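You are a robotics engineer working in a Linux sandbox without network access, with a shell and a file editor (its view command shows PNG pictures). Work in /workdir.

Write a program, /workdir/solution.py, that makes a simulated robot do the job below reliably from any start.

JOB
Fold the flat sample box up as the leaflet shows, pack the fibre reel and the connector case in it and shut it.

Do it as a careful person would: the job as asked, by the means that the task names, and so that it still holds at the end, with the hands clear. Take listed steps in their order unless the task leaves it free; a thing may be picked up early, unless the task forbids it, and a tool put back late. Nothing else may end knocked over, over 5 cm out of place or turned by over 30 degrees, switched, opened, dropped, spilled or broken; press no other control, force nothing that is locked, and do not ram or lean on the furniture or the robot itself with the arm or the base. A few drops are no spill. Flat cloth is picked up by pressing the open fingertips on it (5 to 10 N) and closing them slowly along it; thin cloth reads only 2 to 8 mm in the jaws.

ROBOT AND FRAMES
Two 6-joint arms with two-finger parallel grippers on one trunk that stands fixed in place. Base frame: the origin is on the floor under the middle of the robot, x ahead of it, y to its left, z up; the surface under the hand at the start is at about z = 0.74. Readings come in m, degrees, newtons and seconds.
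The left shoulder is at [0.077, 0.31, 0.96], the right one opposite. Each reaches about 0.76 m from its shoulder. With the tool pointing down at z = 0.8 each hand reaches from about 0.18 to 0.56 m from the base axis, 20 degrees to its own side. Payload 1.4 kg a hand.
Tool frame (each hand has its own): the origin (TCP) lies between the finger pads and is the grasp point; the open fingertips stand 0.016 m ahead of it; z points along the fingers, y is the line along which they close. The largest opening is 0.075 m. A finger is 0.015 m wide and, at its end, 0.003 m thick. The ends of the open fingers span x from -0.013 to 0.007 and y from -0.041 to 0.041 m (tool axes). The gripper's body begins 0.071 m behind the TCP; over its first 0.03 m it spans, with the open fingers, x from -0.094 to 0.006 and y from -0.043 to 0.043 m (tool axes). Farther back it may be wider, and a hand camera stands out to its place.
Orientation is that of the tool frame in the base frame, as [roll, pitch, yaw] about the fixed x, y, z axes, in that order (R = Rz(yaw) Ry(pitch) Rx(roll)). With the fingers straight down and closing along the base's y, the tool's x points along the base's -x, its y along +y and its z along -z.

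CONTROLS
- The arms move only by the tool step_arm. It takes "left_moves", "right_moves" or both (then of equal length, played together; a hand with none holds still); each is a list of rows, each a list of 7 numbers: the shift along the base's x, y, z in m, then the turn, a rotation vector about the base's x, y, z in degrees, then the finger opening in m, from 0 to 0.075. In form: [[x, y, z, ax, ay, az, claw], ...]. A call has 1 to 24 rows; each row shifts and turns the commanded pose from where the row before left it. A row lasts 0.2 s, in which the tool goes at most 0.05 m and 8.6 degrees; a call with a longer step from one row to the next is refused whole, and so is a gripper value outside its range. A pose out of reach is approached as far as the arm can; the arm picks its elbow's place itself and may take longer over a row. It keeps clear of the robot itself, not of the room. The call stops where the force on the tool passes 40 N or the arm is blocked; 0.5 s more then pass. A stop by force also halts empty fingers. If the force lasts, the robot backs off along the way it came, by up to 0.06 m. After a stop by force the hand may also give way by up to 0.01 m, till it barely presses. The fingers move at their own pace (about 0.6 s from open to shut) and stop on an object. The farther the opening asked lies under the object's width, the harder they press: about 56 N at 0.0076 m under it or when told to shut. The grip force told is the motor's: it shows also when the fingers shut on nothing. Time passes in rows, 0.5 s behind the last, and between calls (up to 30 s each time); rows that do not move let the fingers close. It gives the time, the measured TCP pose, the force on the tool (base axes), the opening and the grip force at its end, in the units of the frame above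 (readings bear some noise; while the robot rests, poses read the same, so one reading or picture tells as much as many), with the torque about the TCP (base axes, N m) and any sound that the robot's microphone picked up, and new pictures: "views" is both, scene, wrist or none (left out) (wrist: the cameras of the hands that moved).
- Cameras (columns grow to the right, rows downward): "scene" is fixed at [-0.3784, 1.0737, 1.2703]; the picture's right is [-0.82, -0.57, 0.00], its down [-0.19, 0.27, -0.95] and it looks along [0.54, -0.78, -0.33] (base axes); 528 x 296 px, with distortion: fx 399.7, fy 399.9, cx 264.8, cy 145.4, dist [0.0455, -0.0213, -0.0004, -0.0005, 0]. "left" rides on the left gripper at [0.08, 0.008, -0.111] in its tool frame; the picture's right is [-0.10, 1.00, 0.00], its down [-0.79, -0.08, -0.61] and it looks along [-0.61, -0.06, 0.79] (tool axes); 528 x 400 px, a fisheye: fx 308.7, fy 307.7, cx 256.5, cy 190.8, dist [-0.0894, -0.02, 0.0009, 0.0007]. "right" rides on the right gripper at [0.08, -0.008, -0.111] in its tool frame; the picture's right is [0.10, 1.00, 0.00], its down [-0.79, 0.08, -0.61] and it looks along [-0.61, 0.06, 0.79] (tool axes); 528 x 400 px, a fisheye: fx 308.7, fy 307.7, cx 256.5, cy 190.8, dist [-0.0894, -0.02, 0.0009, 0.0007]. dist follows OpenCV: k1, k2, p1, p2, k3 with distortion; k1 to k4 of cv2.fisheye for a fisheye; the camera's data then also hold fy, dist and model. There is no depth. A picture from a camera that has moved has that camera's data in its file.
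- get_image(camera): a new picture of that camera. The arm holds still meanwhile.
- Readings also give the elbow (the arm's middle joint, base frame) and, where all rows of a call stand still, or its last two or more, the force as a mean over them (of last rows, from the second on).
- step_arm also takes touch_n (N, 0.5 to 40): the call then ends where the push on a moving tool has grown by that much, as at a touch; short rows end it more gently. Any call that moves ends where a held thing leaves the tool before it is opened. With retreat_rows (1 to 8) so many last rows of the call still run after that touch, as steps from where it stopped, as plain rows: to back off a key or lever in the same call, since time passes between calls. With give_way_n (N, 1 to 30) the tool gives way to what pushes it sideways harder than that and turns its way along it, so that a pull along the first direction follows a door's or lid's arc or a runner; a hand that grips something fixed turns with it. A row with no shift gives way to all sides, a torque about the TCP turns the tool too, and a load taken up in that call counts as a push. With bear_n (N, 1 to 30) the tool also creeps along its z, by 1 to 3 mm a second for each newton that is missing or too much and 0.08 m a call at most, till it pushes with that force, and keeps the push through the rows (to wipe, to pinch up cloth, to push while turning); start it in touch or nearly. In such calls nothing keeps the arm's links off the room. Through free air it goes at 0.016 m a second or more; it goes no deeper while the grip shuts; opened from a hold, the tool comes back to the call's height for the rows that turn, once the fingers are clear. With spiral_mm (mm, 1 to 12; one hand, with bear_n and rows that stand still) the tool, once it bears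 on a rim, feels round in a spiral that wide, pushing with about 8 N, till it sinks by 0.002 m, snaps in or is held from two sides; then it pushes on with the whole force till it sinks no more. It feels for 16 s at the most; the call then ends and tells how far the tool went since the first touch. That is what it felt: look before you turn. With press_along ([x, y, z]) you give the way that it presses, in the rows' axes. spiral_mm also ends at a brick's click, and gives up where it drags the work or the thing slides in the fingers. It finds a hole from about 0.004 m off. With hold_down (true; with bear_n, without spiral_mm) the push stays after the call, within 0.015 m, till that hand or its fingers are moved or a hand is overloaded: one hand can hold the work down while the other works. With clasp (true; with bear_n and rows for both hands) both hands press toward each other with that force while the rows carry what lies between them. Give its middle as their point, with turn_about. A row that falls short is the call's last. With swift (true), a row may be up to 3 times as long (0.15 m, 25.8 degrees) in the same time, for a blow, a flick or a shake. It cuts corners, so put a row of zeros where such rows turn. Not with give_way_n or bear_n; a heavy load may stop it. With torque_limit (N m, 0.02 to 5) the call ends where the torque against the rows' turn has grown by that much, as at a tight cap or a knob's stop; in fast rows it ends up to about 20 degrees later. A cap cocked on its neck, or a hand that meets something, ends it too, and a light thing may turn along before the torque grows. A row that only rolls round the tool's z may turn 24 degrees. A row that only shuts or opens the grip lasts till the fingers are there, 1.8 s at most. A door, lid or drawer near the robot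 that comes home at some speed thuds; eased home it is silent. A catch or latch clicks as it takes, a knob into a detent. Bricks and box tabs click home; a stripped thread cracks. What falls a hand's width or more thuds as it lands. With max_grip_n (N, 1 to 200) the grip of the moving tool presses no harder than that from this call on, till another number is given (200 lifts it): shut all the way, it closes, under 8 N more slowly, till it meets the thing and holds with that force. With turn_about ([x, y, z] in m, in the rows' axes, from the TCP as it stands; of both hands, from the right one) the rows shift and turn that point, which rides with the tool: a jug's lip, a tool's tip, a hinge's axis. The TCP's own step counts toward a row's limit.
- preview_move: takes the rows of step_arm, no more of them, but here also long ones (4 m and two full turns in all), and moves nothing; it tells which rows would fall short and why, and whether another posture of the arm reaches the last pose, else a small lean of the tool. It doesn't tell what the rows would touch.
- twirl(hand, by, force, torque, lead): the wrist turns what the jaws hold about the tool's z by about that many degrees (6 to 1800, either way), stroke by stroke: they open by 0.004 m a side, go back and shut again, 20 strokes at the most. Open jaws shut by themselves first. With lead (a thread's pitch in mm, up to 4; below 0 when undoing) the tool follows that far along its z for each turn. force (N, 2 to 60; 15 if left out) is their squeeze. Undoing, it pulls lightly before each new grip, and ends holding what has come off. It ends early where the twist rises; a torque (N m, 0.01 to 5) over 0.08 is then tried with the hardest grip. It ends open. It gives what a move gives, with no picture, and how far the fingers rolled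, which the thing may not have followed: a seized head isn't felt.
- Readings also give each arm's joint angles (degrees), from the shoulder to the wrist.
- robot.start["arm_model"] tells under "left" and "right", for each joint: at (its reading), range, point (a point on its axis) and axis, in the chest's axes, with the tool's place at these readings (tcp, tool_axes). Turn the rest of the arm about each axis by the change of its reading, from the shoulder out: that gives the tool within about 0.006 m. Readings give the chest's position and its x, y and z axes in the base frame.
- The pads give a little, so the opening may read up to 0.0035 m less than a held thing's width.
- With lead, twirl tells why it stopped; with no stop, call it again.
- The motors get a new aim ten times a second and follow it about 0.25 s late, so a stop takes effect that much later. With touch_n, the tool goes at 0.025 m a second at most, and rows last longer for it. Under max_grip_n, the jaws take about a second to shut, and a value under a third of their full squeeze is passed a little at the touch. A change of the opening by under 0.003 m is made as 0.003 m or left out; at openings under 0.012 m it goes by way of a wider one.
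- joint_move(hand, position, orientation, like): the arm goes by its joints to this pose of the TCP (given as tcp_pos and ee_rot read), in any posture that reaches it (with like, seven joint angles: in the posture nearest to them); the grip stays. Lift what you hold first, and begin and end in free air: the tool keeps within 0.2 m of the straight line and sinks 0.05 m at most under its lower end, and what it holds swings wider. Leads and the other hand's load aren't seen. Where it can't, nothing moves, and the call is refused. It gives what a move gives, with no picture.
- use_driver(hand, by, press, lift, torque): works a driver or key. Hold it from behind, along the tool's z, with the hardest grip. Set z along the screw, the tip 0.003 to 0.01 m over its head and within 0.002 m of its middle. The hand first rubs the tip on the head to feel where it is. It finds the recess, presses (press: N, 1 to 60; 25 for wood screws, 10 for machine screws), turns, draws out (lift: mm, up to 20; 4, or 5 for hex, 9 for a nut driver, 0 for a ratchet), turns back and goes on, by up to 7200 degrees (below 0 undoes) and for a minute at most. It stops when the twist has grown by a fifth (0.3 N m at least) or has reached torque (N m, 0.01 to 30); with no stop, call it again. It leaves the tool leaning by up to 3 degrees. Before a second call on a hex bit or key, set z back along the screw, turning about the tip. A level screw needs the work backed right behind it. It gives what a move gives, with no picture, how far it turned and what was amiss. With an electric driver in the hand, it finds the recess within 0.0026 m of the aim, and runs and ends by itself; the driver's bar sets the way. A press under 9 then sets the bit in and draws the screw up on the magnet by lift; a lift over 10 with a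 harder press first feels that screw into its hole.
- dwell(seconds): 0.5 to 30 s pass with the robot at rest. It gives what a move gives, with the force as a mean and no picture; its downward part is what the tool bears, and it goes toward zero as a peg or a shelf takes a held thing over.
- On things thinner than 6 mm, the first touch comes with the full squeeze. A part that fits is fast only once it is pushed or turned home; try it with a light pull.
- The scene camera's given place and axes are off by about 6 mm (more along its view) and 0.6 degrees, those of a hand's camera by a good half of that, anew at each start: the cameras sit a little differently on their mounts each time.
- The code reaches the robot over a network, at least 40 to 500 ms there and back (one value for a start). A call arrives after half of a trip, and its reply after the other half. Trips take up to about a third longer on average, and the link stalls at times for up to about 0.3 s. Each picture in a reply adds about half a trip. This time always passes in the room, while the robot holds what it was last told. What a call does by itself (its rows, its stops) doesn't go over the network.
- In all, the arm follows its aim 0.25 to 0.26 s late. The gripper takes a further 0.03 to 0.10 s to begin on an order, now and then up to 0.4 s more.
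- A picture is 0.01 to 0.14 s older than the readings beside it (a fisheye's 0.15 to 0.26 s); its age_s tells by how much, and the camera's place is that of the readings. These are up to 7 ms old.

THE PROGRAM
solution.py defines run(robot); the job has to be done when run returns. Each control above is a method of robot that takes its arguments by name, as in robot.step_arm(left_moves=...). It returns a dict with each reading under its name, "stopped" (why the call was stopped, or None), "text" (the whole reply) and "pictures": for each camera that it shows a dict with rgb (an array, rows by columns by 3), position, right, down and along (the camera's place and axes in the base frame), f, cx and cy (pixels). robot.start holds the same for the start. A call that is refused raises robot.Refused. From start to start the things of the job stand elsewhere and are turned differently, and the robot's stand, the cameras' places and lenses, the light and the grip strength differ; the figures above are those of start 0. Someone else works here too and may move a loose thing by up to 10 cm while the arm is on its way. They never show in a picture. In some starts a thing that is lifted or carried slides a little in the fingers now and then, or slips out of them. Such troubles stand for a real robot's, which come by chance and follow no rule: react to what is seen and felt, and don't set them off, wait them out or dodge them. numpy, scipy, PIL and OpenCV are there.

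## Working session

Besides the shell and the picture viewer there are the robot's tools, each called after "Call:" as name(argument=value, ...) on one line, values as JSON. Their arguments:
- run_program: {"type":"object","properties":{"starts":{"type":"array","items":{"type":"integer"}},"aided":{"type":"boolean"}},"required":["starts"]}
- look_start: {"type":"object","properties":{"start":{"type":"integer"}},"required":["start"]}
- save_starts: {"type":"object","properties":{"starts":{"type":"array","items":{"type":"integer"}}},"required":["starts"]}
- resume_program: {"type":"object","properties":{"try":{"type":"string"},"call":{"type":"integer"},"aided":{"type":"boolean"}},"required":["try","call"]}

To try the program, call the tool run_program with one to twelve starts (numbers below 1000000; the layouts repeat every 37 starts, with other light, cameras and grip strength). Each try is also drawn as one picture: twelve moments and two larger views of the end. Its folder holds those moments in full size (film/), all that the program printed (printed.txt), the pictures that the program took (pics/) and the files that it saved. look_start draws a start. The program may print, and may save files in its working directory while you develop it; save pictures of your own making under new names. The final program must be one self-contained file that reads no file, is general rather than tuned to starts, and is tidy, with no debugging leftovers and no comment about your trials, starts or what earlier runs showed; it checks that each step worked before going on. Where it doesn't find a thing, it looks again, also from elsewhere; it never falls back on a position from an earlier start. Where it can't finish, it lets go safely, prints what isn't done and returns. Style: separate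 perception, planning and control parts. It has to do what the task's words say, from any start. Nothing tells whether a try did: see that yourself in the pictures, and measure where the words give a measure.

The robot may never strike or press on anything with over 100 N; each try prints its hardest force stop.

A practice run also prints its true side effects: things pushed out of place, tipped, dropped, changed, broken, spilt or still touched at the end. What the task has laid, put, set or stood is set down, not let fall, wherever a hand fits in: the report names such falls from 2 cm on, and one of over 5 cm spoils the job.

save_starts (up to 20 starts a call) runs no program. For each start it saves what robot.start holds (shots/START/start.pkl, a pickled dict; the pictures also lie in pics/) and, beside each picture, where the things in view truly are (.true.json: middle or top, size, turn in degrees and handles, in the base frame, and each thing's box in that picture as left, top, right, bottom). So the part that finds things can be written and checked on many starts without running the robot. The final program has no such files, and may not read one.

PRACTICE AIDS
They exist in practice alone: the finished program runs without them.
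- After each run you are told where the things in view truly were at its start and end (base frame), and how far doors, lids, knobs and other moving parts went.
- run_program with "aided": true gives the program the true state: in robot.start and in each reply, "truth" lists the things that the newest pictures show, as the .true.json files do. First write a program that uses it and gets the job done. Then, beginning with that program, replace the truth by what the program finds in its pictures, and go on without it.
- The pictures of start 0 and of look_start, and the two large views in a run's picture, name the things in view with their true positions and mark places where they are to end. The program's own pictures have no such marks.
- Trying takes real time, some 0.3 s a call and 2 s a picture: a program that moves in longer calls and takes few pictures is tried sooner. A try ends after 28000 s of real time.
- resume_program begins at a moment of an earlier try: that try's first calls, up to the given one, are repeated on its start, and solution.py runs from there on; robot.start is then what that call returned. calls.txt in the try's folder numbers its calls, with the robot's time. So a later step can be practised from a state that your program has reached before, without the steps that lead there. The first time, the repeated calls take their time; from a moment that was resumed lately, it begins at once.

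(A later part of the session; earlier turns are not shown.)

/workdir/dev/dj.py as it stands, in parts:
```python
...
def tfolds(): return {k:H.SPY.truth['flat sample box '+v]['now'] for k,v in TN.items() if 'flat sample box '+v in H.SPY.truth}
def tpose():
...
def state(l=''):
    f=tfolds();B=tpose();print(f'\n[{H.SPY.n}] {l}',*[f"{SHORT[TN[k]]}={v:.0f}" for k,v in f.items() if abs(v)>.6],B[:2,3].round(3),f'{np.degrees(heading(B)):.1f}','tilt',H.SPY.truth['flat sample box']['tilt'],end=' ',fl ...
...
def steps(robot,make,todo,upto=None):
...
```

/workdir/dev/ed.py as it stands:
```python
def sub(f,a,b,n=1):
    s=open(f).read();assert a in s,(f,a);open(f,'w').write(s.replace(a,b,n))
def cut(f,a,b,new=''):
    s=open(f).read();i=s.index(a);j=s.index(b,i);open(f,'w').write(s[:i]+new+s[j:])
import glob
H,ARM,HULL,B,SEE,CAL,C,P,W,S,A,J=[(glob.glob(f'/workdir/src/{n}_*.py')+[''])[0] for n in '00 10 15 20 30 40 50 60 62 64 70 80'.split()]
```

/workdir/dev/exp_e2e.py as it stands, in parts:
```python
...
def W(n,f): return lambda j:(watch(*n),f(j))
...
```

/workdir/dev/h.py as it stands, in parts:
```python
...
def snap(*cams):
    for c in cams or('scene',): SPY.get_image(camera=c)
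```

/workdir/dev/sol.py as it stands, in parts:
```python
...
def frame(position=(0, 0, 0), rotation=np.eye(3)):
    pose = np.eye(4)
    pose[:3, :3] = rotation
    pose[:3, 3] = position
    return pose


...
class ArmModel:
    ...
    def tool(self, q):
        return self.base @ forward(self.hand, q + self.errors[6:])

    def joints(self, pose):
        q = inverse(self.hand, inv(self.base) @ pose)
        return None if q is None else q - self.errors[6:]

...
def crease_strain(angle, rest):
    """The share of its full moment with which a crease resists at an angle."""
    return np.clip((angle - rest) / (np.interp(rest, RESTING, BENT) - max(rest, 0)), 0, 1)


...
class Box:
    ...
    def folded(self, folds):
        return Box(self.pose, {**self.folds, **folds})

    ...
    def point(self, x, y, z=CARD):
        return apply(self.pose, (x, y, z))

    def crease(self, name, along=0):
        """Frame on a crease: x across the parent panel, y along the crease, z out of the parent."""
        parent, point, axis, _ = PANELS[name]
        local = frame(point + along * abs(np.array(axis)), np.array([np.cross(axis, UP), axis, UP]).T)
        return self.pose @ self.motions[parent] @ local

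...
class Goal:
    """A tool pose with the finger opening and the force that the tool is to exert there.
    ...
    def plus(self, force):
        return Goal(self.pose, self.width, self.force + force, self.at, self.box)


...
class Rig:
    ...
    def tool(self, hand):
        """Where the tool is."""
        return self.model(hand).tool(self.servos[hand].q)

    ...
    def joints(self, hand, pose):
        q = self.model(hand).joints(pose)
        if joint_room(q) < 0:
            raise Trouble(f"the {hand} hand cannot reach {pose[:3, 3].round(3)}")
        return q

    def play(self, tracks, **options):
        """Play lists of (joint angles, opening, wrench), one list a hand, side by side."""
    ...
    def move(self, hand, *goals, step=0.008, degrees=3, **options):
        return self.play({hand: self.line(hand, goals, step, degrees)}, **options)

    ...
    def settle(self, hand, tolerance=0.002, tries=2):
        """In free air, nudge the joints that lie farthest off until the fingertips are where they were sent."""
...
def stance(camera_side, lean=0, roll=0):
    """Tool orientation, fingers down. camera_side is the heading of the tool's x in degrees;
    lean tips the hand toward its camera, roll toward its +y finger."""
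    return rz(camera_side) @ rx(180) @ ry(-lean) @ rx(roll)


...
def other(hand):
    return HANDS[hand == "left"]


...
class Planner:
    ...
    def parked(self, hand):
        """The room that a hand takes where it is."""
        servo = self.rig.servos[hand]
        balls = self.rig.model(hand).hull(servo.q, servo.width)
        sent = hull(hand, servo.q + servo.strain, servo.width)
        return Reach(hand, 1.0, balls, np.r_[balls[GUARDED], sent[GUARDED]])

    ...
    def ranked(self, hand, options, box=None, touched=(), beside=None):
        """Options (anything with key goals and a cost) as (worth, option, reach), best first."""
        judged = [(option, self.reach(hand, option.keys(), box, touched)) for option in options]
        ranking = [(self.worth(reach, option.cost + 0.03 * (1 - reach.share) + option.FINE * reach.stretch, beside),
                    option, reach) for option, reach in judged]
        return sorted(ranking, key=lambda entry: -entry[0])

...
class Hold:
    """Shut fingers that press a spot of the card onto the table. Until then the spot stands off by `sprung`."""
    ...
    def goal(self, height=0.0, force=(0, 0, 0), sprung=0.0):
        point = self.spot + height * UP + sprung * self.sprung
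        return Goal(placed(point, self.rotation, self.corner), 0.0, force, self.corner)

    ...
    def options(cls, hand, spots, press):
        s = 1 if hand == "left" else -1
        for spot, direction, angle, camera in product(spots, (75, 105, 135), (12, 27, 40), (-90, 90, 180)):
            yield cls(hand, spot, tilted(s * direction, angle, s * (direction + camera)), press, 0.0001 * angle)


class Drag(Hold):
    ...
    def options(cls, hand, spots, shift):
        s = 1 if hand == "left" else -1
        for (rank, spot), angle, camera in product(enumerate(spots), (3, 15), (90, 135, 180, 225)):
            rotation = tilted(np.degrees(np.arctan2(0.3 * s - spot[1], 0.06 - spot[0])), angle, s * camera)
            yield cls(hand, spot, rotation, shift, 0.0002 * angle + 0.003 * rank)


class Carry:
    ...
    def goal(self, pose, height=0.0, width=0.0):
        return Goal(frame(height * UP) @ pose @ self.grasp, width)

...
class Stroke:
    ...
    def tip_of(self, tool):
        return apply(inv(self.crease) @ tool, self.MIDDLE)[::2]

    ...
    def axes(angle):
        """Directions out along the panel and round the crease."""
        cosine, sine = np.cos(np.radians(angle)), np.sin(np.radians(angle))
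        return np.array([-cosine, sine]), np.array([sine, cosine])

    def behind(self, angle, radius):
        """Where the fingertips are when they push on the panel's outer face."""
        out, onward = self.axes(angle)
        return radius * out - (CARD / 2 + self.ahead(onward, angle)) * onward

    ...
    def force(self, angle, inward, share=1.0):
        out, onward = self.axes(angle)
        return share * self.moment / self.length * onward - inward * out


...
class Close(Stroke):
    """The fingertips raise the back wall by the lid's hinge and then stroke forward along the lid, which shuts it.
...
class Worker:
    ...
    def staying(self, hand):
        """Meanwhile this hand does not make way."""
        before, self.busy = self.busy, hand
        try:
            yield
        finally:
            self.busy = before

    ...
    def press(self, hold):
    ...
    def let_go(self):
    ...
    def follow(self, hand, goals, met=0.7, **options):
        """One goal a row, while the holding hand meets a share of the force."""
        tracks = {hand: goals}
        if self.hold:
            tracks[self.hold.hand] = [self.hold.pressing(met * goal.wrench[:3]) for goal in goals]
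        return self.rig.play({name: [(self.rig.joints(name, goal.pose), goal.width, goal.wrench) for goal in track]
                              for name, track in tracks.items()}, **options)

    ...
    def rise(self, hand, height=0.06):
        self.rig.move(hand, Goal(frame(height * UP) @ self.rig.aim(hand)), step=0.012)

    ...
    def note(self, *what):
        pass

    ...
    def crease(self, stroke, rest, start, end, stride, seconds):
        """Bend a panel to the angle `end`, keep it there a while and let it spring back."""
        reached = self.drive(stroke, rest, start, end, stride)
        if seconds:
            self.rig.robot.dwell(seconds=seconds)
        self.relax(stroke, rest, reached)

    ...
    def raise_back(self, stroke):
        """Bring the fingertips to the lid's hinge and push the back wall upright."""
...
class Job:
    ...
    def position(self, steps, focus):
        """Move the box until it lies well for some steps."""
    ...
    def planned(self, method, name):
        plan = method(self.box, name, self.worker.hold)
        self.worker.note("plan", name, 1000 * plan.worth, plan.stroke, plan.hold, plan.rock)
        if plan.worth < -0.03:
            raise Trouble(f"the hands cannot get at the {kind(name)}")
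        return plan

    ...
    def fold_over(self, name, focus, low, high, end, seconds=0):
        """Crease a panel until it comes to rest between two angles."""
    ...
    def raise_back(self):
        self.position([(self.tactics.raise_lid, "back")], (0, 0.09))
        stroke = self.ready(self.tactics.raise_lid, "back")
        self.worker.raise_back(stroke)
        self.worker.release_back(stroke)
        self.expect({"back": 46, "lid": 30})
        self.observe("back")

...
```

```bash
cd /workdir; cat > dev/exp_shut.py <<'E'
from exp_e2e import *
class Guide(Stroke):
    RAD=.024
    def rotation(s,a): return ry(s.tilt)@stance(s.camera,s.lean)
    def at(s,lid,flap,share=1.,rest=45,down=.4,off=0):
        hinge=np.array([0,WALL])+Close.LID*s.axes(lid)[0]
        out,on=s.axes(lid+flap);tip=hinge+s.behind(lid+flap,s.RAD)-off*on
        arm=tip-(0,WALL);u=-arm/norm(arm);d=s.axes(lid)[1]*down*share
        M=share*s.moment*crease_strain(flap,rest)
        return s.goal(tip,d+u*max(0,M/s.RAD-d@on)/(u@on))
    def keys(s): return [s.at(150,45,0,off=.02),s.at(158,80),s.at(170,103)]
def shut(j):
    w,rig=j.worker,j.rig
    j.position([(j.tactics.shut_lid,'back')],(0,.03))
    plan=j.planned(j.tactics.shut_lid,'back');A=plan.stroke;A.STEER=250
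    hb=other(A.hand)
    hold=j.planner.ranked(hb,[h for h in Hold.options(hb,[j.box.point(0,-.0745,.046)],9) if h.cost>.0035],j.box,FRONT_PARTS)[0];print(hold[0]);w.press(hold[1])
    w.raise_back(A)
    r=lambda:(A.tip_of(rig.tool(A.hand))-(0,WALL))
    lid=150;rad=np.clip(r()@A.axes(135)[0],.01,.022);print('rad',rad,r())
    F=min(.105/rad,9)
    def a(lid,fx,fz):
        g=A.goal(np.array([0,WALL])+A.behind(lid,rad),(fx,-fz),135);return g
    for k in(.5,1):
        w.follow(A.hand,[a(135+15*k,2.8,F*(.6+.4*k))]*3);w.note('close',1000*r())
    w.let_go();state('left');print(r())
    raised=j.box.folded({'back':90,'lid':65})
    G=j.planner.ranked(hb,[Guide(hb,A.crease,0,CREASE_MOMENT*.157,c,t,l,.0002*abs(l)) for c in(90,-90) for t in(40,30) for l in(0,15,-15)],raised,['flap','lid']+FRONT_PARTS,j.planner.parked(A.hand))[0];print(G[0]);G=G[1]
    j.planner.box=raised;f0=tfolds();l0=f0['back']+f0['lid'];fl=f0['flap']
    with w.staying(A.hand): pass
    w.busy=A.hand
    w.go(hb,G.at(l0,fl,0,off=.03));rig.move(hb,G.at(l0,fl,0,off=.01));rig.settle(hb);snap(hb);state('ready')
    rig.move(hb,G.at(l0,fl,0),step=.004)
    def both(path):
        gs=[G.at(l,f,rest=fl) for l,f in path]
        As=[a(150,2.8+.7*abs(g.force@A.crease[:3,0]),F+.4*abs(g.force@A.crease[:3,0])) for g in gs]
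        rig.play({h:[(rig.joints(h,g.pose),0.,g.wrench) for g in t] for h,t in((hb,gs),(A.hand,As))})
        w.note('close',*path[-1],1000*(G.tip_of(rig.tool(hb))-G.tip_of(gs[-1].pose)),1000*r());print(tpose()[:2,3])
    P=[(l0,fl),(max(l0,156),fl+15),(159,85),(160,103),(165,103),(170,103)]
    for p,q in zip(P,P[1:]): both(list(np.linspace(p,q,6)[1:]))
    snap('scene',hb)
    for sh in(.5,0):
        rig.move(hb,G.at(170,103-15*(1-sh),sh,rest=fl),step=.003)
    rig.move(A.hand,a(165,2.8,F+2));w.note('close')
    up=G.goal((.165,.075));rig.move(hb,up,G.goal((.128,.085)));w.note('close')
    for z,p in((.065,0),(.055,3),(.048,5),(.045,8),(.045,12)):
        rig.move(hb,G.goal((.128,z),(0,-p)),step=.004);w.note('close',1000*G.tip_of(rig.tool(hb)))
    rig.move(A.hand,a(180,0,0));w.rise(A.hand,.05);w.note('close')
    rig.move(hb,G.goal((.128,.047)));w.rise(hb,.05);w.note('close')
    rig.robot.dwell(seconds=10);snap('scene',hb);state('end')
todo2=[t for t in todo if t[0] not in('pack','foldflap','shut')]+[('shut',W(['back','lid','flap'],shut))]
E
cat > solution.py <<'E'
import sys; sys.path.insert(0,'/workdir/dev')
from exp_shut import *
def run(robot): steps(robot,make,todo2,'shut')
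E
```

```text
(no output)
```

Call:
resume_program(try="073_start1", call=471, aided=true)

```text
start 1: the program ran to its end; ended at 1246 s after 51 calls; force stops 0; side effects: sample box flap is still touched; picture: runs/074_start1/film.png
truly, at the start (base frame, m): flat sample box middle [0.434, 0.067, 0.741], turned -3.0 degrees; fibre reel middle [0.481, -0.137, 0.753], turned -35.0 degrees; flat sample box inside top [0.435, 0.068, 0.743], turned -3.0 degrees; connector case middle [0.465, -0.249, 0.752], turned 51.0 degrees; flat sample box left side middle [0.326, 0.072, 0.741], turned to 0.0 degrees (shut 90.0, open 0.0); flat sample box left back ear middle [0.332, 0.17, 0.741], turned to 0.0 degrees (shut 90.0, open 0.0); flat sample box back wall middle [0.44, 0.165, 0.741], turned to -0.0 degrees (shut 90.0, open 0.0); flat sample box left front ear middle [0.321, -0.028, 0.741], turned to -0.0 degrees (shut 90.0, open 0.0); flat sample box left lid wing middle [0.347, 0.266, 0.741], turned to 0.0 degrees (shut 90.0, open 0.0); flat sample box front wall middle [0.429, -0.032, 0.741], turned to -0.0 degrees (shut 90.0, open 0.0); flat sample box lid middle [0.445, 0.258, 0.741], turned to 0.0 degrees (shut 90.0, open 0.0); flat sample box wall top middle [0.428, -0.056, 0.741], turned to -0.0 degrees (shut 90.0, open 0.0); flat sample box inner wall middle [0.427, -0.081, 0.741], turned to 0.0 degrees (shut 90.0, open 0.0); flat sample box right side middle [0.542, 0.061, 0.741], turned to 0.0 degrees (shut 90.0, open 0.0); flat sample box right back ear middle [0.547, 0.158, 0.741], turned to 0.0 degrees (shut 90.0, open 0.0); flat sample box lid flap middle [0.449, 0.346, 0.741], turned to 0.0 degrees (shut 90.0, open 0.0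)
truly, at the end (base frame, m): flat sample box middle [0.397, -0.068, 0.741], turned -1.0 degrees; fibre reel middle [0.34, -0.428, 0.753], turned 0.0 degrees; flat sample box inside top [0.397, -0.066, 0.743], turned -1.0 degrees; connector case middle [0.282, -0.385, 0.752], turned 0.0 degrees; flat sample box lid middle [0.399, 0.044, 0.846], turned to 33.5 degrees (shut 90.0, open 0.0); flat sample box right lid wing middle [0.479, 0.027, 0.85], turned to 97.4 degrees (shut 90.0, open 0.0); flat sample box lid flap middle [0.399, 0.042, 0.931], turned to 41.0 degrees (shut 90.0, open 0.0); flat sample box wall top middle [0.396, -0.141, 0.785], turned to 80.9 degrees (shut 90.0, open 0.0); flat sample box right side middle [0.484, -0.07, 0.763], turned to 88.7 degrees (shut 90.0, open 0.0); flat sample box right back ear middle [0.461, 0.006, 0.763], turned to 85.7 degrees (shut 90.0, open 0.0); flat sample box back wall middle [0.399, 0.023, 0.758], turned to 50.2 degrees (shut 90.0, open 0.0); flat sample box inner wall middle [0.396, -0.138, 0.764], turned to 98.0 degrees (shut 90.0, open 0.0); flat sample box front wall middle [0.396, -0.145, 0.763], turned to 89.4 degrees (shut 90.0, open 0.0); flat sample box left lid wing middle [0.319, 0.03, 0.85], turned to 96.6 degrees (shut 90.0, open 0.0); flat sample box left back ear middle [0.337, 0.007, 0.762], turned to 87.8 degrees (shut 90.0, open 0.0); flat sample box left front ear middle [0.337, -0.14, 0.762], turned to 89.6 degrees (shut 90.0, open 0.0)
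truly, parts that move: flat sample box left side turns from 90 (shut) to 0 (open) degrees: 0 at the start, 0 to 91.6 on the way, 91.3 at the end; flat sample box left back ear turns from 90 (shut) to 0 (open) degrees: 0 at the start, 0 to 90.2 on the way, 87.8 at the end; flat sample box back wall turns from 90 (shut) to 0 (open) degrees: -0 at the start, -1.4 to 90.6 on the way, 50.2 at the end; flat sample box left front ear turns from 90 (shut) to 0 (open) degrees: -0 at the start, -0 to 89.6 on the way, 89.6 at the end; flat sample box left lid wing turns from 90 (shut) to 0 (open) degrees: 0 at the start, 0 to 96.7 on the way, 96.6 at the end; flat sample box front wall turns from 90 (shut) to 0 (open) degrees: -0 at the start, -0 to 90.6 on the way, 89.4 at the end; flat sample box lid turns from 90 (shut) to 0 (open) degrees: 0 at the start, 0 to 64 on the way, 33.5 at the end; flat sample box wall top turns from 90 (shut) to 0 (open) degrees: -0 at the start, -0 to 80.9 on the way, 80.9 at the end
resumed 073_start1/ck_raise.pkl

position 17 Carry:r->[ 0.38 -0.01],0 | 
[484] obs fr=89 rim=81 in=98 bk=38 lid=32 flap=41 sL=91 feL=90 beL=87 wL=97 sR=89 feR=90 beR=84 wR=97 [ 0.393 -0.016] -1.3 tilt 0 
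plan back 18 Close:l(-90,45,0)@[0.42 0.06] Hold:r@[ 0.34 -0.09]z[0.1 0.2] None | 0.011
53,63,1,10=63+32+41 | 78,90,7,7=85+40+41 | rad 0.013775877554238418 [0.0042 0.0153]
[14.4 10.1]=91+58+42 | [14.   9.4]=91+58+42 | 
[494] left fr=89 rim=81 in=98 bk=91 lid=52 flap=27 sL=91 feL=90 beL=90 wL=97 sR=89 feR=90 beR=90 wR=97 [ 0.393 -0.017] -1.7 tilt 0 [0.015 0.011]
0.015

[498] ready fr=89 rim=81 in=98 bk=91 lid=40 flap=32 sL=91 feL=90 beL=90 wL=97 sR=89 feR=90 beR=90 wR=97 [ 0.408 -0.034] 8.5 tilt 0 156,42,[-11.7  -0.2],[22.8  8.8]=91+48+34 | [ 0.408 -0.036]
159,85,[-20.1   6.5],[37.5  9.7]=91+41+42 | [ 0.404 -0.048]
160,103,[-18.    7.1],[37.5  9.7]=91+40+52 | [ 0.404 -0.048]
165,103,[-20.4  10.6],[36.8  9.5]=90+41+64 | [ 0.404 -0.048]
170,103,[-21.3  13.6],[36.7  9.3]=90+43+75 | [ 0.404 -0.048]
=90+52+46 | =71+38+41 | [126.   64.5]=50+34+41 | [131.9  41.3]=50+34+41 | [135.8  29.3]=50+33+41 | [142.7  14.4]=50+33+41 | [147.    6.5]=50+33+41 | =51+34+41 | =51+34+41 | 
[522] end fr=89 rim=81 in=98 bk=50 lid=34 flap=41 sL=91 feL=90 beL=88 wL=97 sR=89 feR=90 beR=86 wR=97 [ 0.397 -0.068] -1.2 tilt 0 
CK shut call 522
```

```bash
cd /workdir; python3 dev/v.py 74 -6 n=3 w=520 crop=200,60,480,230
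```

```text
6 (393, 1560, 3)
```

View /tmp/v.png

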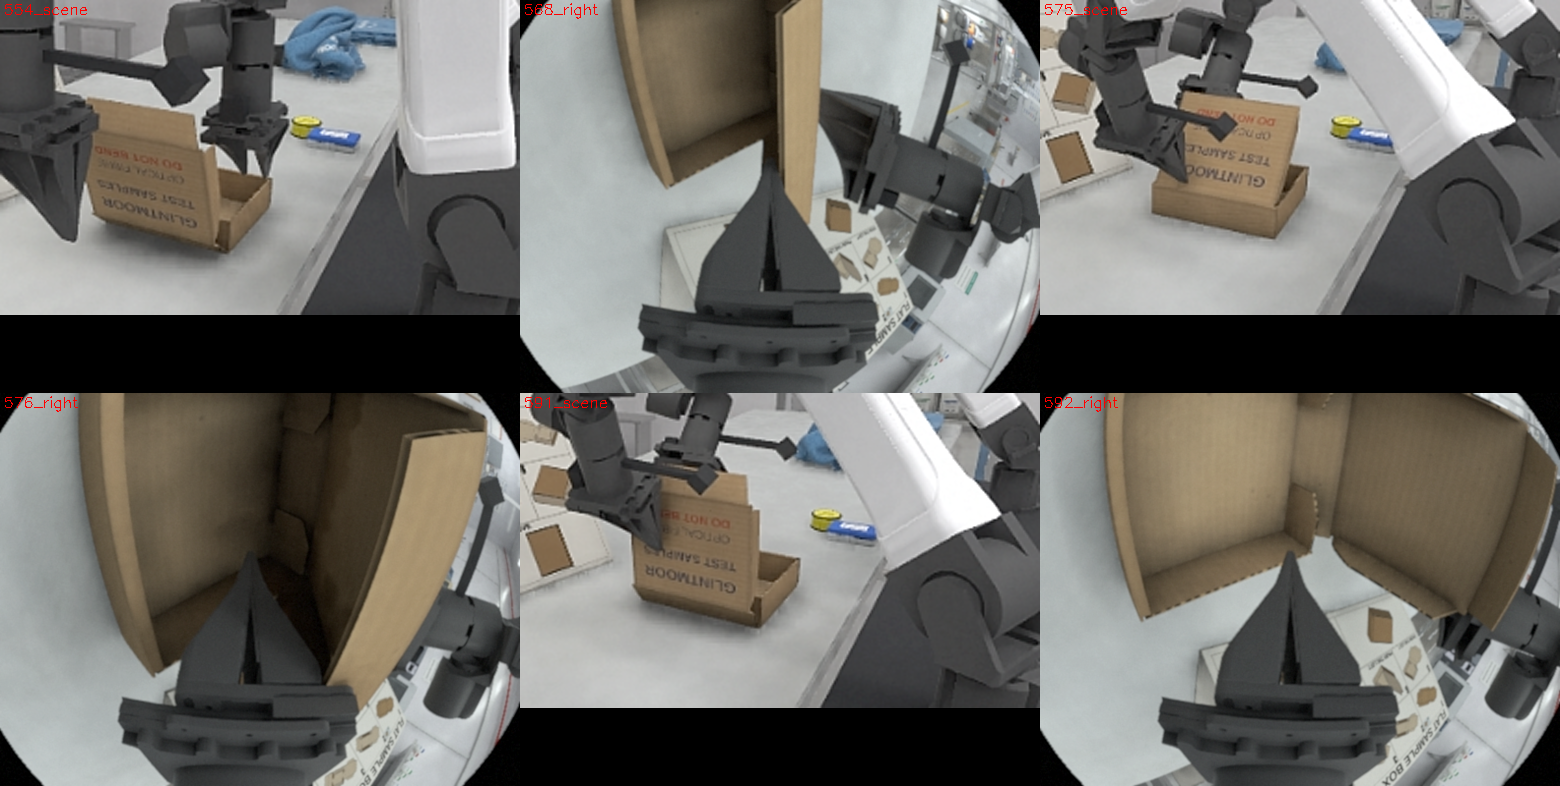

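```bash
cd /workdir/dev; python3 - <<'E'
from ed import *
f='exp_shut.py'
sub(f,"    w.let_go();state('left');print(r())\n","""    h=w.hold;w.hold=None;rig.move(hb,h.goal(),h.goal(.004),step=.004);T=rig.aim(hb)
    fw=A.crease[:3,0];rig.move(hb,Goal(frame(.05*fw+.01*UP)@T),Goal(frame(.06*fw+.11*UP)@T),step=.012);state('left');print(r())
""")
sub(f,"    w.go(hb,G.at(l0,fl,0,off=.03));","    w.go(hb,G.at(l0,fl,0,off=.04));")
E
```

```text
(no output)
```

Call:
resume_program(try="073_start1", call=471, aided=true)

```text
start 1: the program ran to its end; ended at 1253 s after 55 calls; force stops 0; side effects: sample box lid is still touched; picture: runs/075_start1/film.png
truly, at the start (base frame, m): flat sample box middle [0.434, 0.067, 0.741], turned -3.0 degrees; fibre reel middle [0.481, -0.137, 0.753], turned -35.0 degrees; flat sample box inside top [0.435, 0.068, 0.743], turned -3.0 degrees; connector case middle [0.465, -0.249, 0.752], turned 51.0 degrees; flat sample box left side middle [0.326, 0.072, 0.741], turned to 0.0 degrees (shut 90.0, open 0.0); flat sample box left back ear middle [0.332, 0.17, 0.741], turned to 0.0 degrees (shut 90.0, open 0.0); flat sample box back wall middle [0.44, 0.165, 0.741], turned to -0.0 degrees (shut 90.0, open 0.0); flat sample box left front ear middle [0.321, -0.028, 0.741], turned to -0.0 degrees (shut 90.0, open 0.0); flat sample box left lid wing middle [0.347, 0.266, 0.741], turned to 0.0 degrees (shut 90.0, open 0.0); flat sample box front wall middle [0.429, -0.032, 0.741], turned to -0.0 degrees (shut 90.0, open 0.0); flat sample box lid middle [0.445, 0.258, 0.741], turned to 0.0 degrees (shut 90.0, open 0.0); flat sample box wall top middle [0.428, -0.056, 0.741], turned to -0.0 degrees (shut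 90.0, open 0.0); flat sample box inner wall middle [0.427, -0.081, 0.741], turned to 0.0 degrees (shut 90.0, open 0.0); flat sample box right side middle [0.542, 0.061, 0.741], turned to 0.0 degrees (shut 90.0, open 0.0); flat sample box right back ear middle [0.547, 0.158, 0.741], turned to 0.0 degrees (shut 90.0, open 0.0); flat sample box lid flap middle [0.449, 0.346, 0.741], turned to 0.0 degrees (shut 90.0, open 0.0)
truly, at the end (base frame, m): flat sample box middle [0.393, -0.037, 0.741], turned -3.0 degrees; fibre reel middle [0.34, -0.428, 0.753], turned 0.0 degrees; flat sample box inside top [0.393, -0.036, 0.743], turned -3.0 degrees; connector case middle [0.282, -0.385, 0.752], turned 0.0 degrees; flat sample box lid flap middle [0.39, -0.099, 0.852], turned to 22.6 degrees (shut 90.0, open 0.0); flat sample box lid middle [0.394, -0.019, 0.817], turned to 69.1 degrees (shut 90.0, open 0.0); flat sample box wall top middle [0.389, -0.111, 0.785], turned to 81.0 degrees (shut 90.0, open 0.0); flat sample box back wall middle [0.397, 0.042, 0.763], turned to 83.3 degrees (shut 90.0, open 0.0); flat sample box right side middle [0.48, -0.042, 0.763], turned to 88.8 degrees (shut 90.0, open 0.0); flat sample box inner wall middle [0.389, -0.107, 0.764], turned to 98.0 degrees (shut 90.0, open 0.0); flat sample box front wall middle [0.389, -0.114, 0.763], turned to 89.4 degrees (shut 90.0, open 0.0); flat sample box left back ear middle [0.335, 0.039, 0.762], turned to 89.2 degrees (shut 90.0, open 0.0); flat sample box left lid wing middle [0.313, -0.025, 0.804], turned to 96.6 degrees (shut 90.0, open 0.0); flat sample box left side middle [0.307, -0.033, 0.763], turned to 91.3 degrees (shut 90.0, open 0.0); leaflet middle [0.743, 0.08, 0.873], turned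 -106.0 degrees
truly, parts that move: flat sample box left side turns from 90 (shut) to 0 (open) degrees: 0 at the start, 0 to 91.3 on the way, 91.3 at the end; flat sample box left back ear turns from 90 (shut) to 0 (open) degrees: 0 at the start, 0 to 90.1 on the way, 89.2 at the end; flat sample box back wall turns from 90 (shut) to 0 (open) degrees: -0 at the start, -0 to 90.6 on the way, 83.3 at the end; flat sample box left front ear turns from 90 (shut) to 0 (open) degrees: -0 at the start, -0 to 89.8 on the way, 89.6 at the end; flat sample box left lid wing turns from 90 (shut) to 0 (open) degrees: 0 at the start, 0 to 96.7 on the way, 96.6 at the end; flat sample box front wall turns from 90 (shut) to 0 (open) degrees: -0 at the start, -0 to 90.6 on the way, 89.4 at the end; flat sample box lid turns from 90 (shut) to 0 (open) degrees: 0 at the start, 0 to 89.5 on the way, 69.1 at the end; flat sample box wall top turns from 90 (shut) to 0 (open) degrees: -0 at the start, -0 to 81 on the way, 81 at the end
resumed 073_start1/ck_raise.pkl

position 17 Carry:r->[ 0.38 -0.01],0 | 
[485] obs fr=89 rim=81 in=98 bk=38 lid=32 flap=41 sL=91 feL=90 beL=87 wL=97 sR=89 feR=90 beR=84 wR=97 [ 0.393 -0.014] -0.1 tilt 0 
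plan back 18 Close:l(-90,45,0)@[0.42 0.07] Hold:r@[ 0.34 -0.08]z[0.1 0.2] None | 0.011
53,63,2,10=62+32+41 | 78,87,4,7=84+39+41 | 91,96,3,4=91+48+41 | rad 0.01432087012651387 [0.0096 0.0106]
[11.3  8.2]=91+58+41 | [11.5  8.3]=91+58+41 | 
[497] left fr=89 rim=81 in=98 bk=91 lid=61 flap=36 sL=91 feL=90 beL=90 wL=97 sR=89 feR=90 beR=90 wR=97 [ 0.394 -0.019] -0.7 tilt 0 [0.0191 0.0077]
0.015

[502] ready fr=89 rim=81 in=98 bk=91 lid=63 flap=36 sL=91 feL=90 beL=90 wL=97 sR=89 feR=90 beR=90 wR=97 [ 0.394 -0.02 ] -0.6 tilt 0 156,51,[-3.9 -2.9],[19.5  5.9]=91+70+39 | [ 0.394 -0.02 ]
159,85,[-22.1   3.7],[36.5  5.6]=91+72+40 | [ 0.392 -0.034]
160,103,[-21.6   3.4],[36.8  5.1]=91+74+40 | [ 0.392 -0.035]
165,103,[-25.1   8.6],[36.9  4.6]=91+78+40 | [ 0.392 -0.035]
170,103,[-26.8  13.6],[37.1  3.9]=91+82+40 | [ 0.392 -0.035]
=91+86+35 | =90+86+35 | [126.5  65. ]=90+86+35 | [130.   50.7]=90+86+29 | [129.9  47.4]=90+88+15 | [130.5  46.2]=89+89+11 | [130.4  44.6]=89+89+9 | =89+90+8 | =84+70+23 | 
[526] end fr=89 rim=81 in=98 bk=83 lid=69 flap=23 sL=91 feL=90 beL=89 wL=97 sR=89 feR=90 beR=90 wR=97 [ 0.393 -0.037] -2.9 tilt 0 
CK shut call 526
```

```bash
cd /workdir/dev; python3 - <<'E'
from ed import *
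f='exp_shut.py'
sub(f,"a(150,2.8+.7*abs(g.force@A.crease[:3,0]),F+.4*abs(g.force@A.crease[:3,0]))","a(150,2.8+.2*abs(g.force@A.crease[:3,0]),F+.3*abs(g.force@A.crease[:3,0]))")
sub(f,"P=[(l0,fl),(max(l0,156),fl+15),(159,85),(160,103),(165,103),(170,103)]","P=[(l0,fl),(max(l0,156),fl+8),(159,88),(160,103),(165,103),(170,103)]")
sub(f,"todo2=[t for t in todo if t[0] not in('pack','foldflap','shut')]+[('shut',W(['back','lid','flap'],shut))]",
"""D=dict(todo);i=list(D).index('foldflap')
def place(j): j.position([(j.tactics.shut_lid,'back')],(0,.03))
todo2=todo[:i]+[('foldflap2',W(['flap','lid'],lambda j:j.fold_over('flap',(0,.24),55,75,133,0))),('raise2',D['raise']),('placed',place),('shut',W(['back','lid','flap'],shut))]""")
sub(f,"    j.position([(j.tactics.shut_lid,'back')],(0,.03))\n    plan","    plan")
E
```

```text
(no output)
```

Call:
resume_program(try="066_start1", call=455, aided=true)

```text
start 1: the program ran to its end; ended at 1281 s after 83 calls; force stops 0; side effects: sample box lid is still touched; picture: runs/076_start1/film.png
truly, at the start (base frame, m): flat sample box middle [0.434, 0.067, 0.741], turned -3.0 degrees; fibre reel middle [0.481, -0.137, 0.753], turned -35.0 degrees; flat sample box inside top [0.435, 0.068, 0.743], turned -3.0 degrees; connector case middle [0.465, -0.249, 0.752], turned 51.0 degrees; flat sample box left side middle [0.326, 0.072, 0.741], turned to 0.0 degrees (shut 90.0, open 0.0); flat sample box left back ear middle [0.332, 0.17, 0.741], turned to 0.0 degrees (shut 90.0, open 0.0); flat sample box back wall middle [0.44, 0.165, 0.741], turned to -0.0 degrees (shut 90.0, open 0.0); flat sample box left front ear middle [0.321, -0.028, 0.741], turned to -0.0 degrees (shut 90.0, open 0.0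); flat sample box left lid wing middle [0.347, 0.266, 0.741], turned to 0.0 degrees (shut 90.0, open 0.0); flat sample box front wall middle [0.429, -0.032, 0.741], turned to -0.0 degrees (shut 90.0, open 0.0); flat sample box lid middle [0.445, 0.258, 0.741], turned to 0.0 degrees (shut 90.0, open 0.0); flat sample box wall top middle [0.428, -0.056, 0.741], turned to -0.0 degrees (shut 90.0, open 0.0); flat sample box inner wall middle [0.427, -0.081, 0.741], turned to 0.0 degrees (shut 90.0, open 0.0); flat sample box right side middle [0.542, 0.061, 0.741], turned to 0.0 degrees (shut 90.0, open 0.0); flat sample box right back ear middle [0.547, 0.158, 0.741], turned to 0.0 degrees (shut 90.0, open 0.0); flat sample box lid flap middle [0.449, 0.346, 0.741], turned to 0.0 degrees (shut 90.0, open 0.0)
truly, at the end (base frame, m): flat sample box middle [0.394, -0.017, 0.741], turned 0.0 degrees; fibre reel middle [0.34, -0.428, 0.753], turned 0.0 degrees; flat sample box inside top [0.394, -0.015, 0.743], turned 0.0 degrees; connector case middle [0.282, -0.385, 0.752], turned 0.0 degrees; flat sample box lid flap middle [0.394, -0.083, 0.848], turned to -7.3 degrees (shut 90.0, open 0.0); flat sample box lid middle [0.394, -0.002, 0.812], turned to 73.0 degrees (shut 90.0, open 0.0); flat sample box wall top middle [0.394, -0.091, 0.785], turned to 81.6 degrees (shut 90.0, open 0.0); flat sample box left lid wing middle [0.314, -0.012, 0.798], turned to 96.5 degrees (shut 90.0, open 0.0); flat sample box back wall middle [0.393, 0.062, 0.763], turned to 84.2 degrees (shut 90.0, open 0.0); flat sample box left back ear middle [0.332, 0.056, 0.762], turned to 89.3 degrees (shut 90.0, open 0.0); flat sample box inner wall middle [0.394, -0.087, 0.764], turned to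 97.4 degrees (shut 90.0, open 0.0); flat sample box front wall middle [0.394, -0.094, 0.763], turned to 89.4 degrees (shut 90.0, open 0.0); flat sample box left side middle [0.308, -0.018, 0.763], turned to 91.3 degrees (shut 90.0, open 0.0); flat sample box right back ear middle [0.456, 0.057, 0.763], turned to 89.1 degrees (shut 90.0, open 0.0); flat sample box right lid wing middle [0.474, -0.011, 0.798], turned to 96.9 degrees (shut 90.0, open 0.0); flat sample box right side middle [0.481, -0.017, 0.763], turned to 89.1 degrees (shut 90.0, open 0.0)
truly, parts that move: flat sample box left side turns from 90 (shut) to 0 (open) degrees: 0 at the start, 0 to 91.6 on the way, 91.3 at the end; flat sample box left back ear turns from 90 (shut) to 0 (open) degrees: 0 at the start, 0 to 90.1 on the way, 89.3 at the end; flat sample box back wall turns from 90 (shut) to 0 (open) degrees: -0 at the start, -1.5 to 90.6 on the way, 84.2 at the end; flat sample box left front ear turns from 90 (shut) to 0 (open) degrees: -0 at the start, -0 to -0 on the way, -0 at the end; flat sample box left lid wing turns from 90 (shut) to 0 (open) degrees: 0 at the start, 0 to 96.7 on the way, 96.5 at the end; flat sample box front wall turns from 90 (shut) to 0 (open) degrees: -0 at the start, -0 to 90.6 on the way, 89.4 at the end; flat sample box lid turns from 90 (shut) to 0 (open) degrees: 0 at the start, 0 to 91.9 on the way, 73 at the end; flat sample box wall top turns from 90 (shut) to 0 (open) degrees: -0 at the start, -0 to 81.6 on the way, 81.6 at the end
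resumed 066_start1/ck_ajarflap.pkl

position 18 None | 
plan flap 16 Sweep:l(-90,33,0)@[0.44 0.08] Hold:r@[0.4  0.01]z[0.1 0.1] None | 55,61,2,10=56+16 | 78,89,4,9=84+16 | 106,108,4,7=105+16 | 125,130,2,7=129+16 | 133,133,2,6=132+16 | 
[468] obs fr=89 rim=80 in=99 bk=-1 lid=16 flap=69 sL=92 feL=90 beL=84 wL=97 sR=89 feR=90 beR=81 wR=97 [ 0.447 -0.185] -2.3 tilt 15 
CK foldflap2 call 468

position 5 None | 
plan back 3 Close:l(-90,45,0)@[ 0.4 -0.1] Hold:r@[ 0.4  -0.19]z[0.1 0.4] None | [5.5 3.6]=13+59 | [1.1557 0.878 ]=6+65 | 24,39,-0,10=35+46 | 54,62,4,7=55+45 | 77,87,13,4=66+61 | 91,102,17,3=85+51 | 
[486] obs fr=89 rim=82 in=98 bk=38 lid=32 flap=70 sL=91 feL=90 beL=86 wL=97 sR=89 feR=90 beR=84 wR=97 [ 0.447 -0.184] -1.8 tilt 0 
CK raise2 call 486

position 15 Carry:r->[ 0.38 -0.01],0 | 
[498] obs fr=89 rim=82 in=98 bk=37 lid=32 flap=70 sL=91 feL=90 beL=87 wL=97 sR=89 feR=90 beR=84 wR=97 [ 0.393 -0.014] 0.0 tilt 0 
CK placed call 498

plan back 17 Close:l(-90,45,0)@[0.34 0.07] Hold:r@[ 0.34 -0.09]z[-0.1  0.4] None | 0.011
52,62,4,10=61+32+70 | 77,90,6,7=85+42+70 | rad 0.013924444936127538 [0.0047 0.0149]
[14.8  9.4]=91+62+70 | [15.1  9. ]=91+62+70 | 
[511] left fr=89 rim=82 in=98 bk=91 lid=72 flap=70 sL=91 feL=90 beL=90 wL=97 sR=89 feR=90 beR=90 wR=97 [ 0.394 -0.015] 0.1 tilt 0 [0.0178 0.0068]
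0.015

[514] ready fr=89 rim=82 in=98 bk=91 lid=74 flap=70 sL=91 feL=90 beL=90 wL=97 sR=89 feR=90 beR=90 wR=97 [ 0.394 -0.015] 0.0 tilt 0 162,78,[ 2.1 -1.6],[18.8  6.2]=91+75+70 | [ 0.394 -0.015]
159,88,[ 3.8 -4. ],[18.8  6.1]=91+75+74 | [ 0.394 -0.015]
160,103,[ 6.5 -1.8],[18.5  5.8]=90+76+80 | [ 0.394 -0.015]
165,103,[3.6 9. ],[15.5  5.6]=87+79+76 | [ 0.394 -0.015]
170,103,[ 0.9 21.4],[14.2  5.4]=86+81+74 | [ 0.394 -0.015]
=86+81+74 | =91+81+64 | [128.5  64.2]=91+81+63 | [129.5  53.5]=91+86+38 | [130.  48.]=90+88+11 | [130.   46.8]=90+88+8 | [129.9  43.9]=90+89+-29 | =89+92+-48 | =84+74+-7 | 
[538] end fr=89 rim=82 in=97 bk=84 lid=73 flap=-7 sL=91 feL=90 beL=89 wL=96 sR=89 feR=90 beR=89 wR=97 [ 0.394 -0.017] 0.5 tilt 0 
CK shut call 538
```

```bash
cd /workdir/dev; python3 - <<'E'
from ed import *
f='exp_shut.py'
sub(f,"F=min(.105/rad,9)","F=min(.07/rad,9)")
cut(f,"    def both(path):","    snap('scene',hb)\n    for sh","""    extra=np.zeros(2)
    def both(path):
        gs=[G.at(l,f,rest=fl,down=0).plus(A.crease[:3,:3:2]@extra) for l,f in path]
        As=[a(150,2.8+.3*abs(g.force@A.crease[:3,0]),F+.2*abs(g.force@A.crease[:3,0])) for g in gs]
        rig.play({h:[(rig.joints(h,g.pose),0.,g.wrench) for g in t] for h,t in((hb,gs),(A.hand,As))})
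        miss=G.tip_of(rig.tool(hb))-G.tip_of(gs[-1].pose);extra[:]-=np.clip(miss*150,-1,1)
        w.note('close',*path[-1],1000*miss,1000*r());print(tpose()[:2,3],extra)
    P=[(l0,fl),(l0+1,fl+10),(155,95),(156,105),(156,105),(162,105),(166,105),(170,105)]
    for p,q in zip(P,P[1:]): both(list(np.linspace(p,q,5)[1:]))
""")
sub(f,"G.at(170,103-15*(1-sh),sh,rest=fl)","G.at(170,105-15*(1-sh),sh,rest=fl)")
sub(f,"    for sh in(.5,0):","    if tfolds()['flap']<88: return\n    for sh in(.5,0):")
E
```

```text
(no output)
```

Call:
resume_program(try="076_start1", call=498, aided=true)

```text
start 1: the program ran to its end; ended at 1282 s after 42 calls; force stops 0; side effects: sample box lid is still touched; picture: runs/077_start1/film.png
truly, at the start (base frame, m): flat sample box middle [0.434, 0.067, 0.741], turned -3.0 degrees; fibre reel middle [0.481, -0.137, 0.753], turned -35.0 degrees; flat sample box inside top [0.435, 0.068, 0.743], turned -3.0 degrees; connector case middle [0.465, -0.249, 0.752], turned 51.0 degrees; flat sample box left side middle [0.326, 0.072, 0.741], turned to 0.0 degrees (shut 90.0, open 0.0); flat sample box left back ear middle [0.332, 0.17, 0.741], turned to 0.0 degrees (shut 90.0, open 0.0); flat sample box back wall middle [0.44, 0.165, 0.741], turned to -0.0 degrees (shut 90.0, open 0.0); flat sample box left front ear middle [0.321, -0.028, 0.741], turned to -0.0 degrees (shut 90.0, open 0.0); flat sample box left lid wing middle [0.347, 0.266, 0.741], turned to 0.0 degrees (shut 90.0, open 0.0); flat sample box front wall middle [0.429, -0.032, 0.741], turned to -0.0 degrees (shut 90.0, open 0.0); flat sample box lid middle [0.445, 0.258, 0.741], turned to 0.0 degrees (shut 90.0, open 0.0); flat sample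 box wall top middle [0.428, -0.056, 0.741], turned to -0.0 degrees (shut 90.0, open 0.0); flat sample box inner wall middle [0.427, -0.081, 0.741], turned to 0.0 degrees (shut 90.0, open 0.0); flat sample box right side middle [0.542, 0.061, 0.741], turned to 0.0 degrees (shut 90.0, open 0.0); flat sample box right back ear middle [0.547, 0.158, 0.741], turned to 0.0 degrees (shut 90.0, open 0.0); flat sample box lid flap middle [0.449, 0.346, 0.741], turned to 0.0 degrees (shut 90.0, open 0.0)
truly, at the end (base frame, m): flat sample box middle [0.4, -0.059, 0.741], turned 4.0 degrees; fibre reel middle [0.34, -0.428, 0.753], turned 0.0 degrees; flat sample box inside top [0.4, -0.057, 0.743], turned 4.0 degrees; connector case middle [0.282, -0.385, 0.752], turned 0.0 degrees; flat sample box lid middle [0.393, 0.04, 0.848], turned to 36.6 degrees (shut 90.0, open 0.0); flat sample box left lid wing middle [0.314, 0.018, 0.851], turned to 96.6 degrees (shut 90.0, open 0.0); flat sample box lid flap middle [0.394, 0.021, 0.925], turned to 71.3 degrees (shut 90.0, open 0.0); flat sample box left side middle [0.314, -0.065, 0.763], turned to 91.3 degrees (shut 90.0, open 0.0); flat sample box wall top middle [0.405, -0.132, 0.785], turned to 83.9 degrees (shut 90.0, open 0.0); flat sample box back wall middle [0.394, 0.03, 0.759], turned to 55.3 degrees (shut 90.0, open 0.0); flat sample box left back ear middle [0.333, 0.011, 0.762], turned to 88.1 degrees (shut 90.0, open 0.0); flat sample box left front ear middle [0.346, -0.136, 0.762], turned to 89.6 degrees (shut 90.0, open 0.0); flat sample box inner wall middle [0.405, -0.128, 0.764], turned to 95.1 degrees (shut 90.0, open 0.0); flat sample box right lid wing middle [0.474, 0.029, 0.851], turned to 96.9 degrees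 (shut 90.0, open 0.0); flat sample box front wall middle [0.405, -0.136, 0.763], turned to 89.3 degrees (shut 90.0, open 0.0); flat sample box right back ear middle [0.457, 0.02, 0.763], turned to 86.3 degrees (shut 90.0, open 0.0)
truly, parts that move: flat sample box left side turns from 90 (shut) to 0 (open) degrees: 0 at the start, 0 to 91.6 on the way, 91.3 at the end; flat sample box left back ear turns from 90 (shut) to 0 (open) degrees: 0 at the start, 0 to 90.1 on the way, 88.1 at the end; flat sample box back wall turns from 90 (shut) to 0 (open) degrees: -0 at the start, -1.5 to 90.6 on the way, 55.3 at the end; flat sample box left front ear turns from 90 (shut) to 0 (open) degrees: -0 at the start, -0 to 89.6 on the way, 89.6 at the end; flat sample box left lid wing turns from 90 (shut) to 0 (open) degrees: 0 at the start, 0 to 96.7 on the way, 96.6 at the end; flat sample box front wall turns from 90 (shut) to 0 (open) degrees: -0 at the start, -0 to 90.6 on the way, 89.3 at the end; flat sample box lid turns from 90 (shut) to 0 (open) degrees: 0 at the start, 0 to 64.7 on the way, 36.6 at the end; flat sample box wall top turns from 90 (shut) to 0 (open) degrees: -0 at the start, -0 to 83.9 on the way, 83.9 at the end
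resumed 076_start1/ck_placed.pkl

plan back 17 Close:l(-90,45,0)@[0.34 0.07] Hold:r@[ 0.34 -0.09]z[-0.1  0.4] None | 0.011
52,63,4,10=61+32+70 | 78,88,6,7=83+41+70 | 91,99,5,4=91+52+70 | rad 0.017927809512577317 [0.0132 0.0121]
[13.9 10. ]=91+60+70 | [13.9  9.1]=91+62+70 | 
[511] left fr=89 rim=82 in=97 bk=91 lid=58 flap=70 sL=91 feL=90 beL=90 wL=97 sR=89 feR=90 beR=90 wR=97 [ 0.396 -0.021] 1.1 tilt 0 [0.0223 0.0102]
0.015

[514] ready fr=89 rim=82 in=97 bk=91 lid=57 flap=70 sL=91 feL=90 beL=90 wL=97 sR=89 feR=90 beR=90 wR=97 [ 0.396 -0.022] 1.0 tilt 0 149,80,[ 4.7 -0.2],[23.7 10.2]=90+60+90 | [ 0.396 -0.022] [-0.7044  0.0281]
155,95,[ 2.9 -1.9],[24.   9.7]=91+61+110 | [ 0.396 -0.022] [-1.1426  0.3152]
156,105,[-3.3 -0.6],[23.9  9.6]=91+61+125 | [ 0.396 -0.022] [-0.6494  0.4126]
156,105,[-3.3 -1.6],[24.   9.6]=91+61+125 | [ 0.396 -0.022] [-0.1589  0.6574]
162,105,[-5.2  5.7],[24.8  9.2]=91+63+125 | [ 0.396 -0.022] [ 0.6161 -0.2038]
166,105,[-5.8  3.8],[25.3  8.9]=91+65+117 | [ 0.396 -0.022] [ 1.4873 -0.7807]
170,105,[-3.4  1.6],[25.4  8.9]=91+64+101 | [ 0.396 -0.023] [ 2.0033 -1.0247]
=91+64+78 | =91+54+109 | [134.9  60.3]=91+61+118 | [136.8  42.8]=91+63+105 | [140.9  31. ]=91+63+94 | [140.4  29.8]=91+63+95 | [140.7  28.9]=91+63+95 | =56+37+71 | =55+37+71 | 
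[540] end fr=89 rim=84 in=95 bk=55 lid=37 flap=71 sL=91 feL=90 beL=88 wL=97 sR=89 feR=90 beR=86 wR=97 [ 0.4   -0.059] 4.0 tilt 0 
CK shut call 540
```

```bash
cd /workdir/dev; python3 - <<'E'
from ed import *
f='exp_shut.py'
sub(f,"Guide(hb,A.crease,0","Guide(hb,j.off@tpose()@inv(j.box.pose)@A.crease,0")
sub(f,"RAD=.024","RAD=.021")
sub(f,"G.at(l,f,rest=fl,down=0)","G.at(l,f,rest=fl,down=np.interp(l,(150,160),(0.2,.7)))")
sub(f,"F+.2*abs(g.force@A.crease[:3,0])) for g in gs]","F+np.interp(l,(156,166),(0.3,3))) for g,(l,f) in zip(gs,path)]")
sub(f,"extra[:]-=np.clip(miss*150,-1,1)","extra[:]-=np.clip(miss*80,-.6,.6)")
sub(f,"(155,95),(156,105),(156,105),(162,105),(166,105),(170,105)]","(153,92),(156,101),(162,101),(166,101),(170,101),(172,101)]")
sub(f,"G.at(170,105-15*(1-sh),sh,rest=fl)","G.at(171,101-15*(1-sh),sh,rest=fl)")
sub(f,"    if tfolds()['flap']<88: return","    if tfolds()['flap']<88 or tfolds()['lid']<76: return")
sub(f,"rig.move(A.hand,a(165,2.8,F+2))","rig.move(A.hand,a(160,2.8,F+4))")
E
```

```text
(no output)
```

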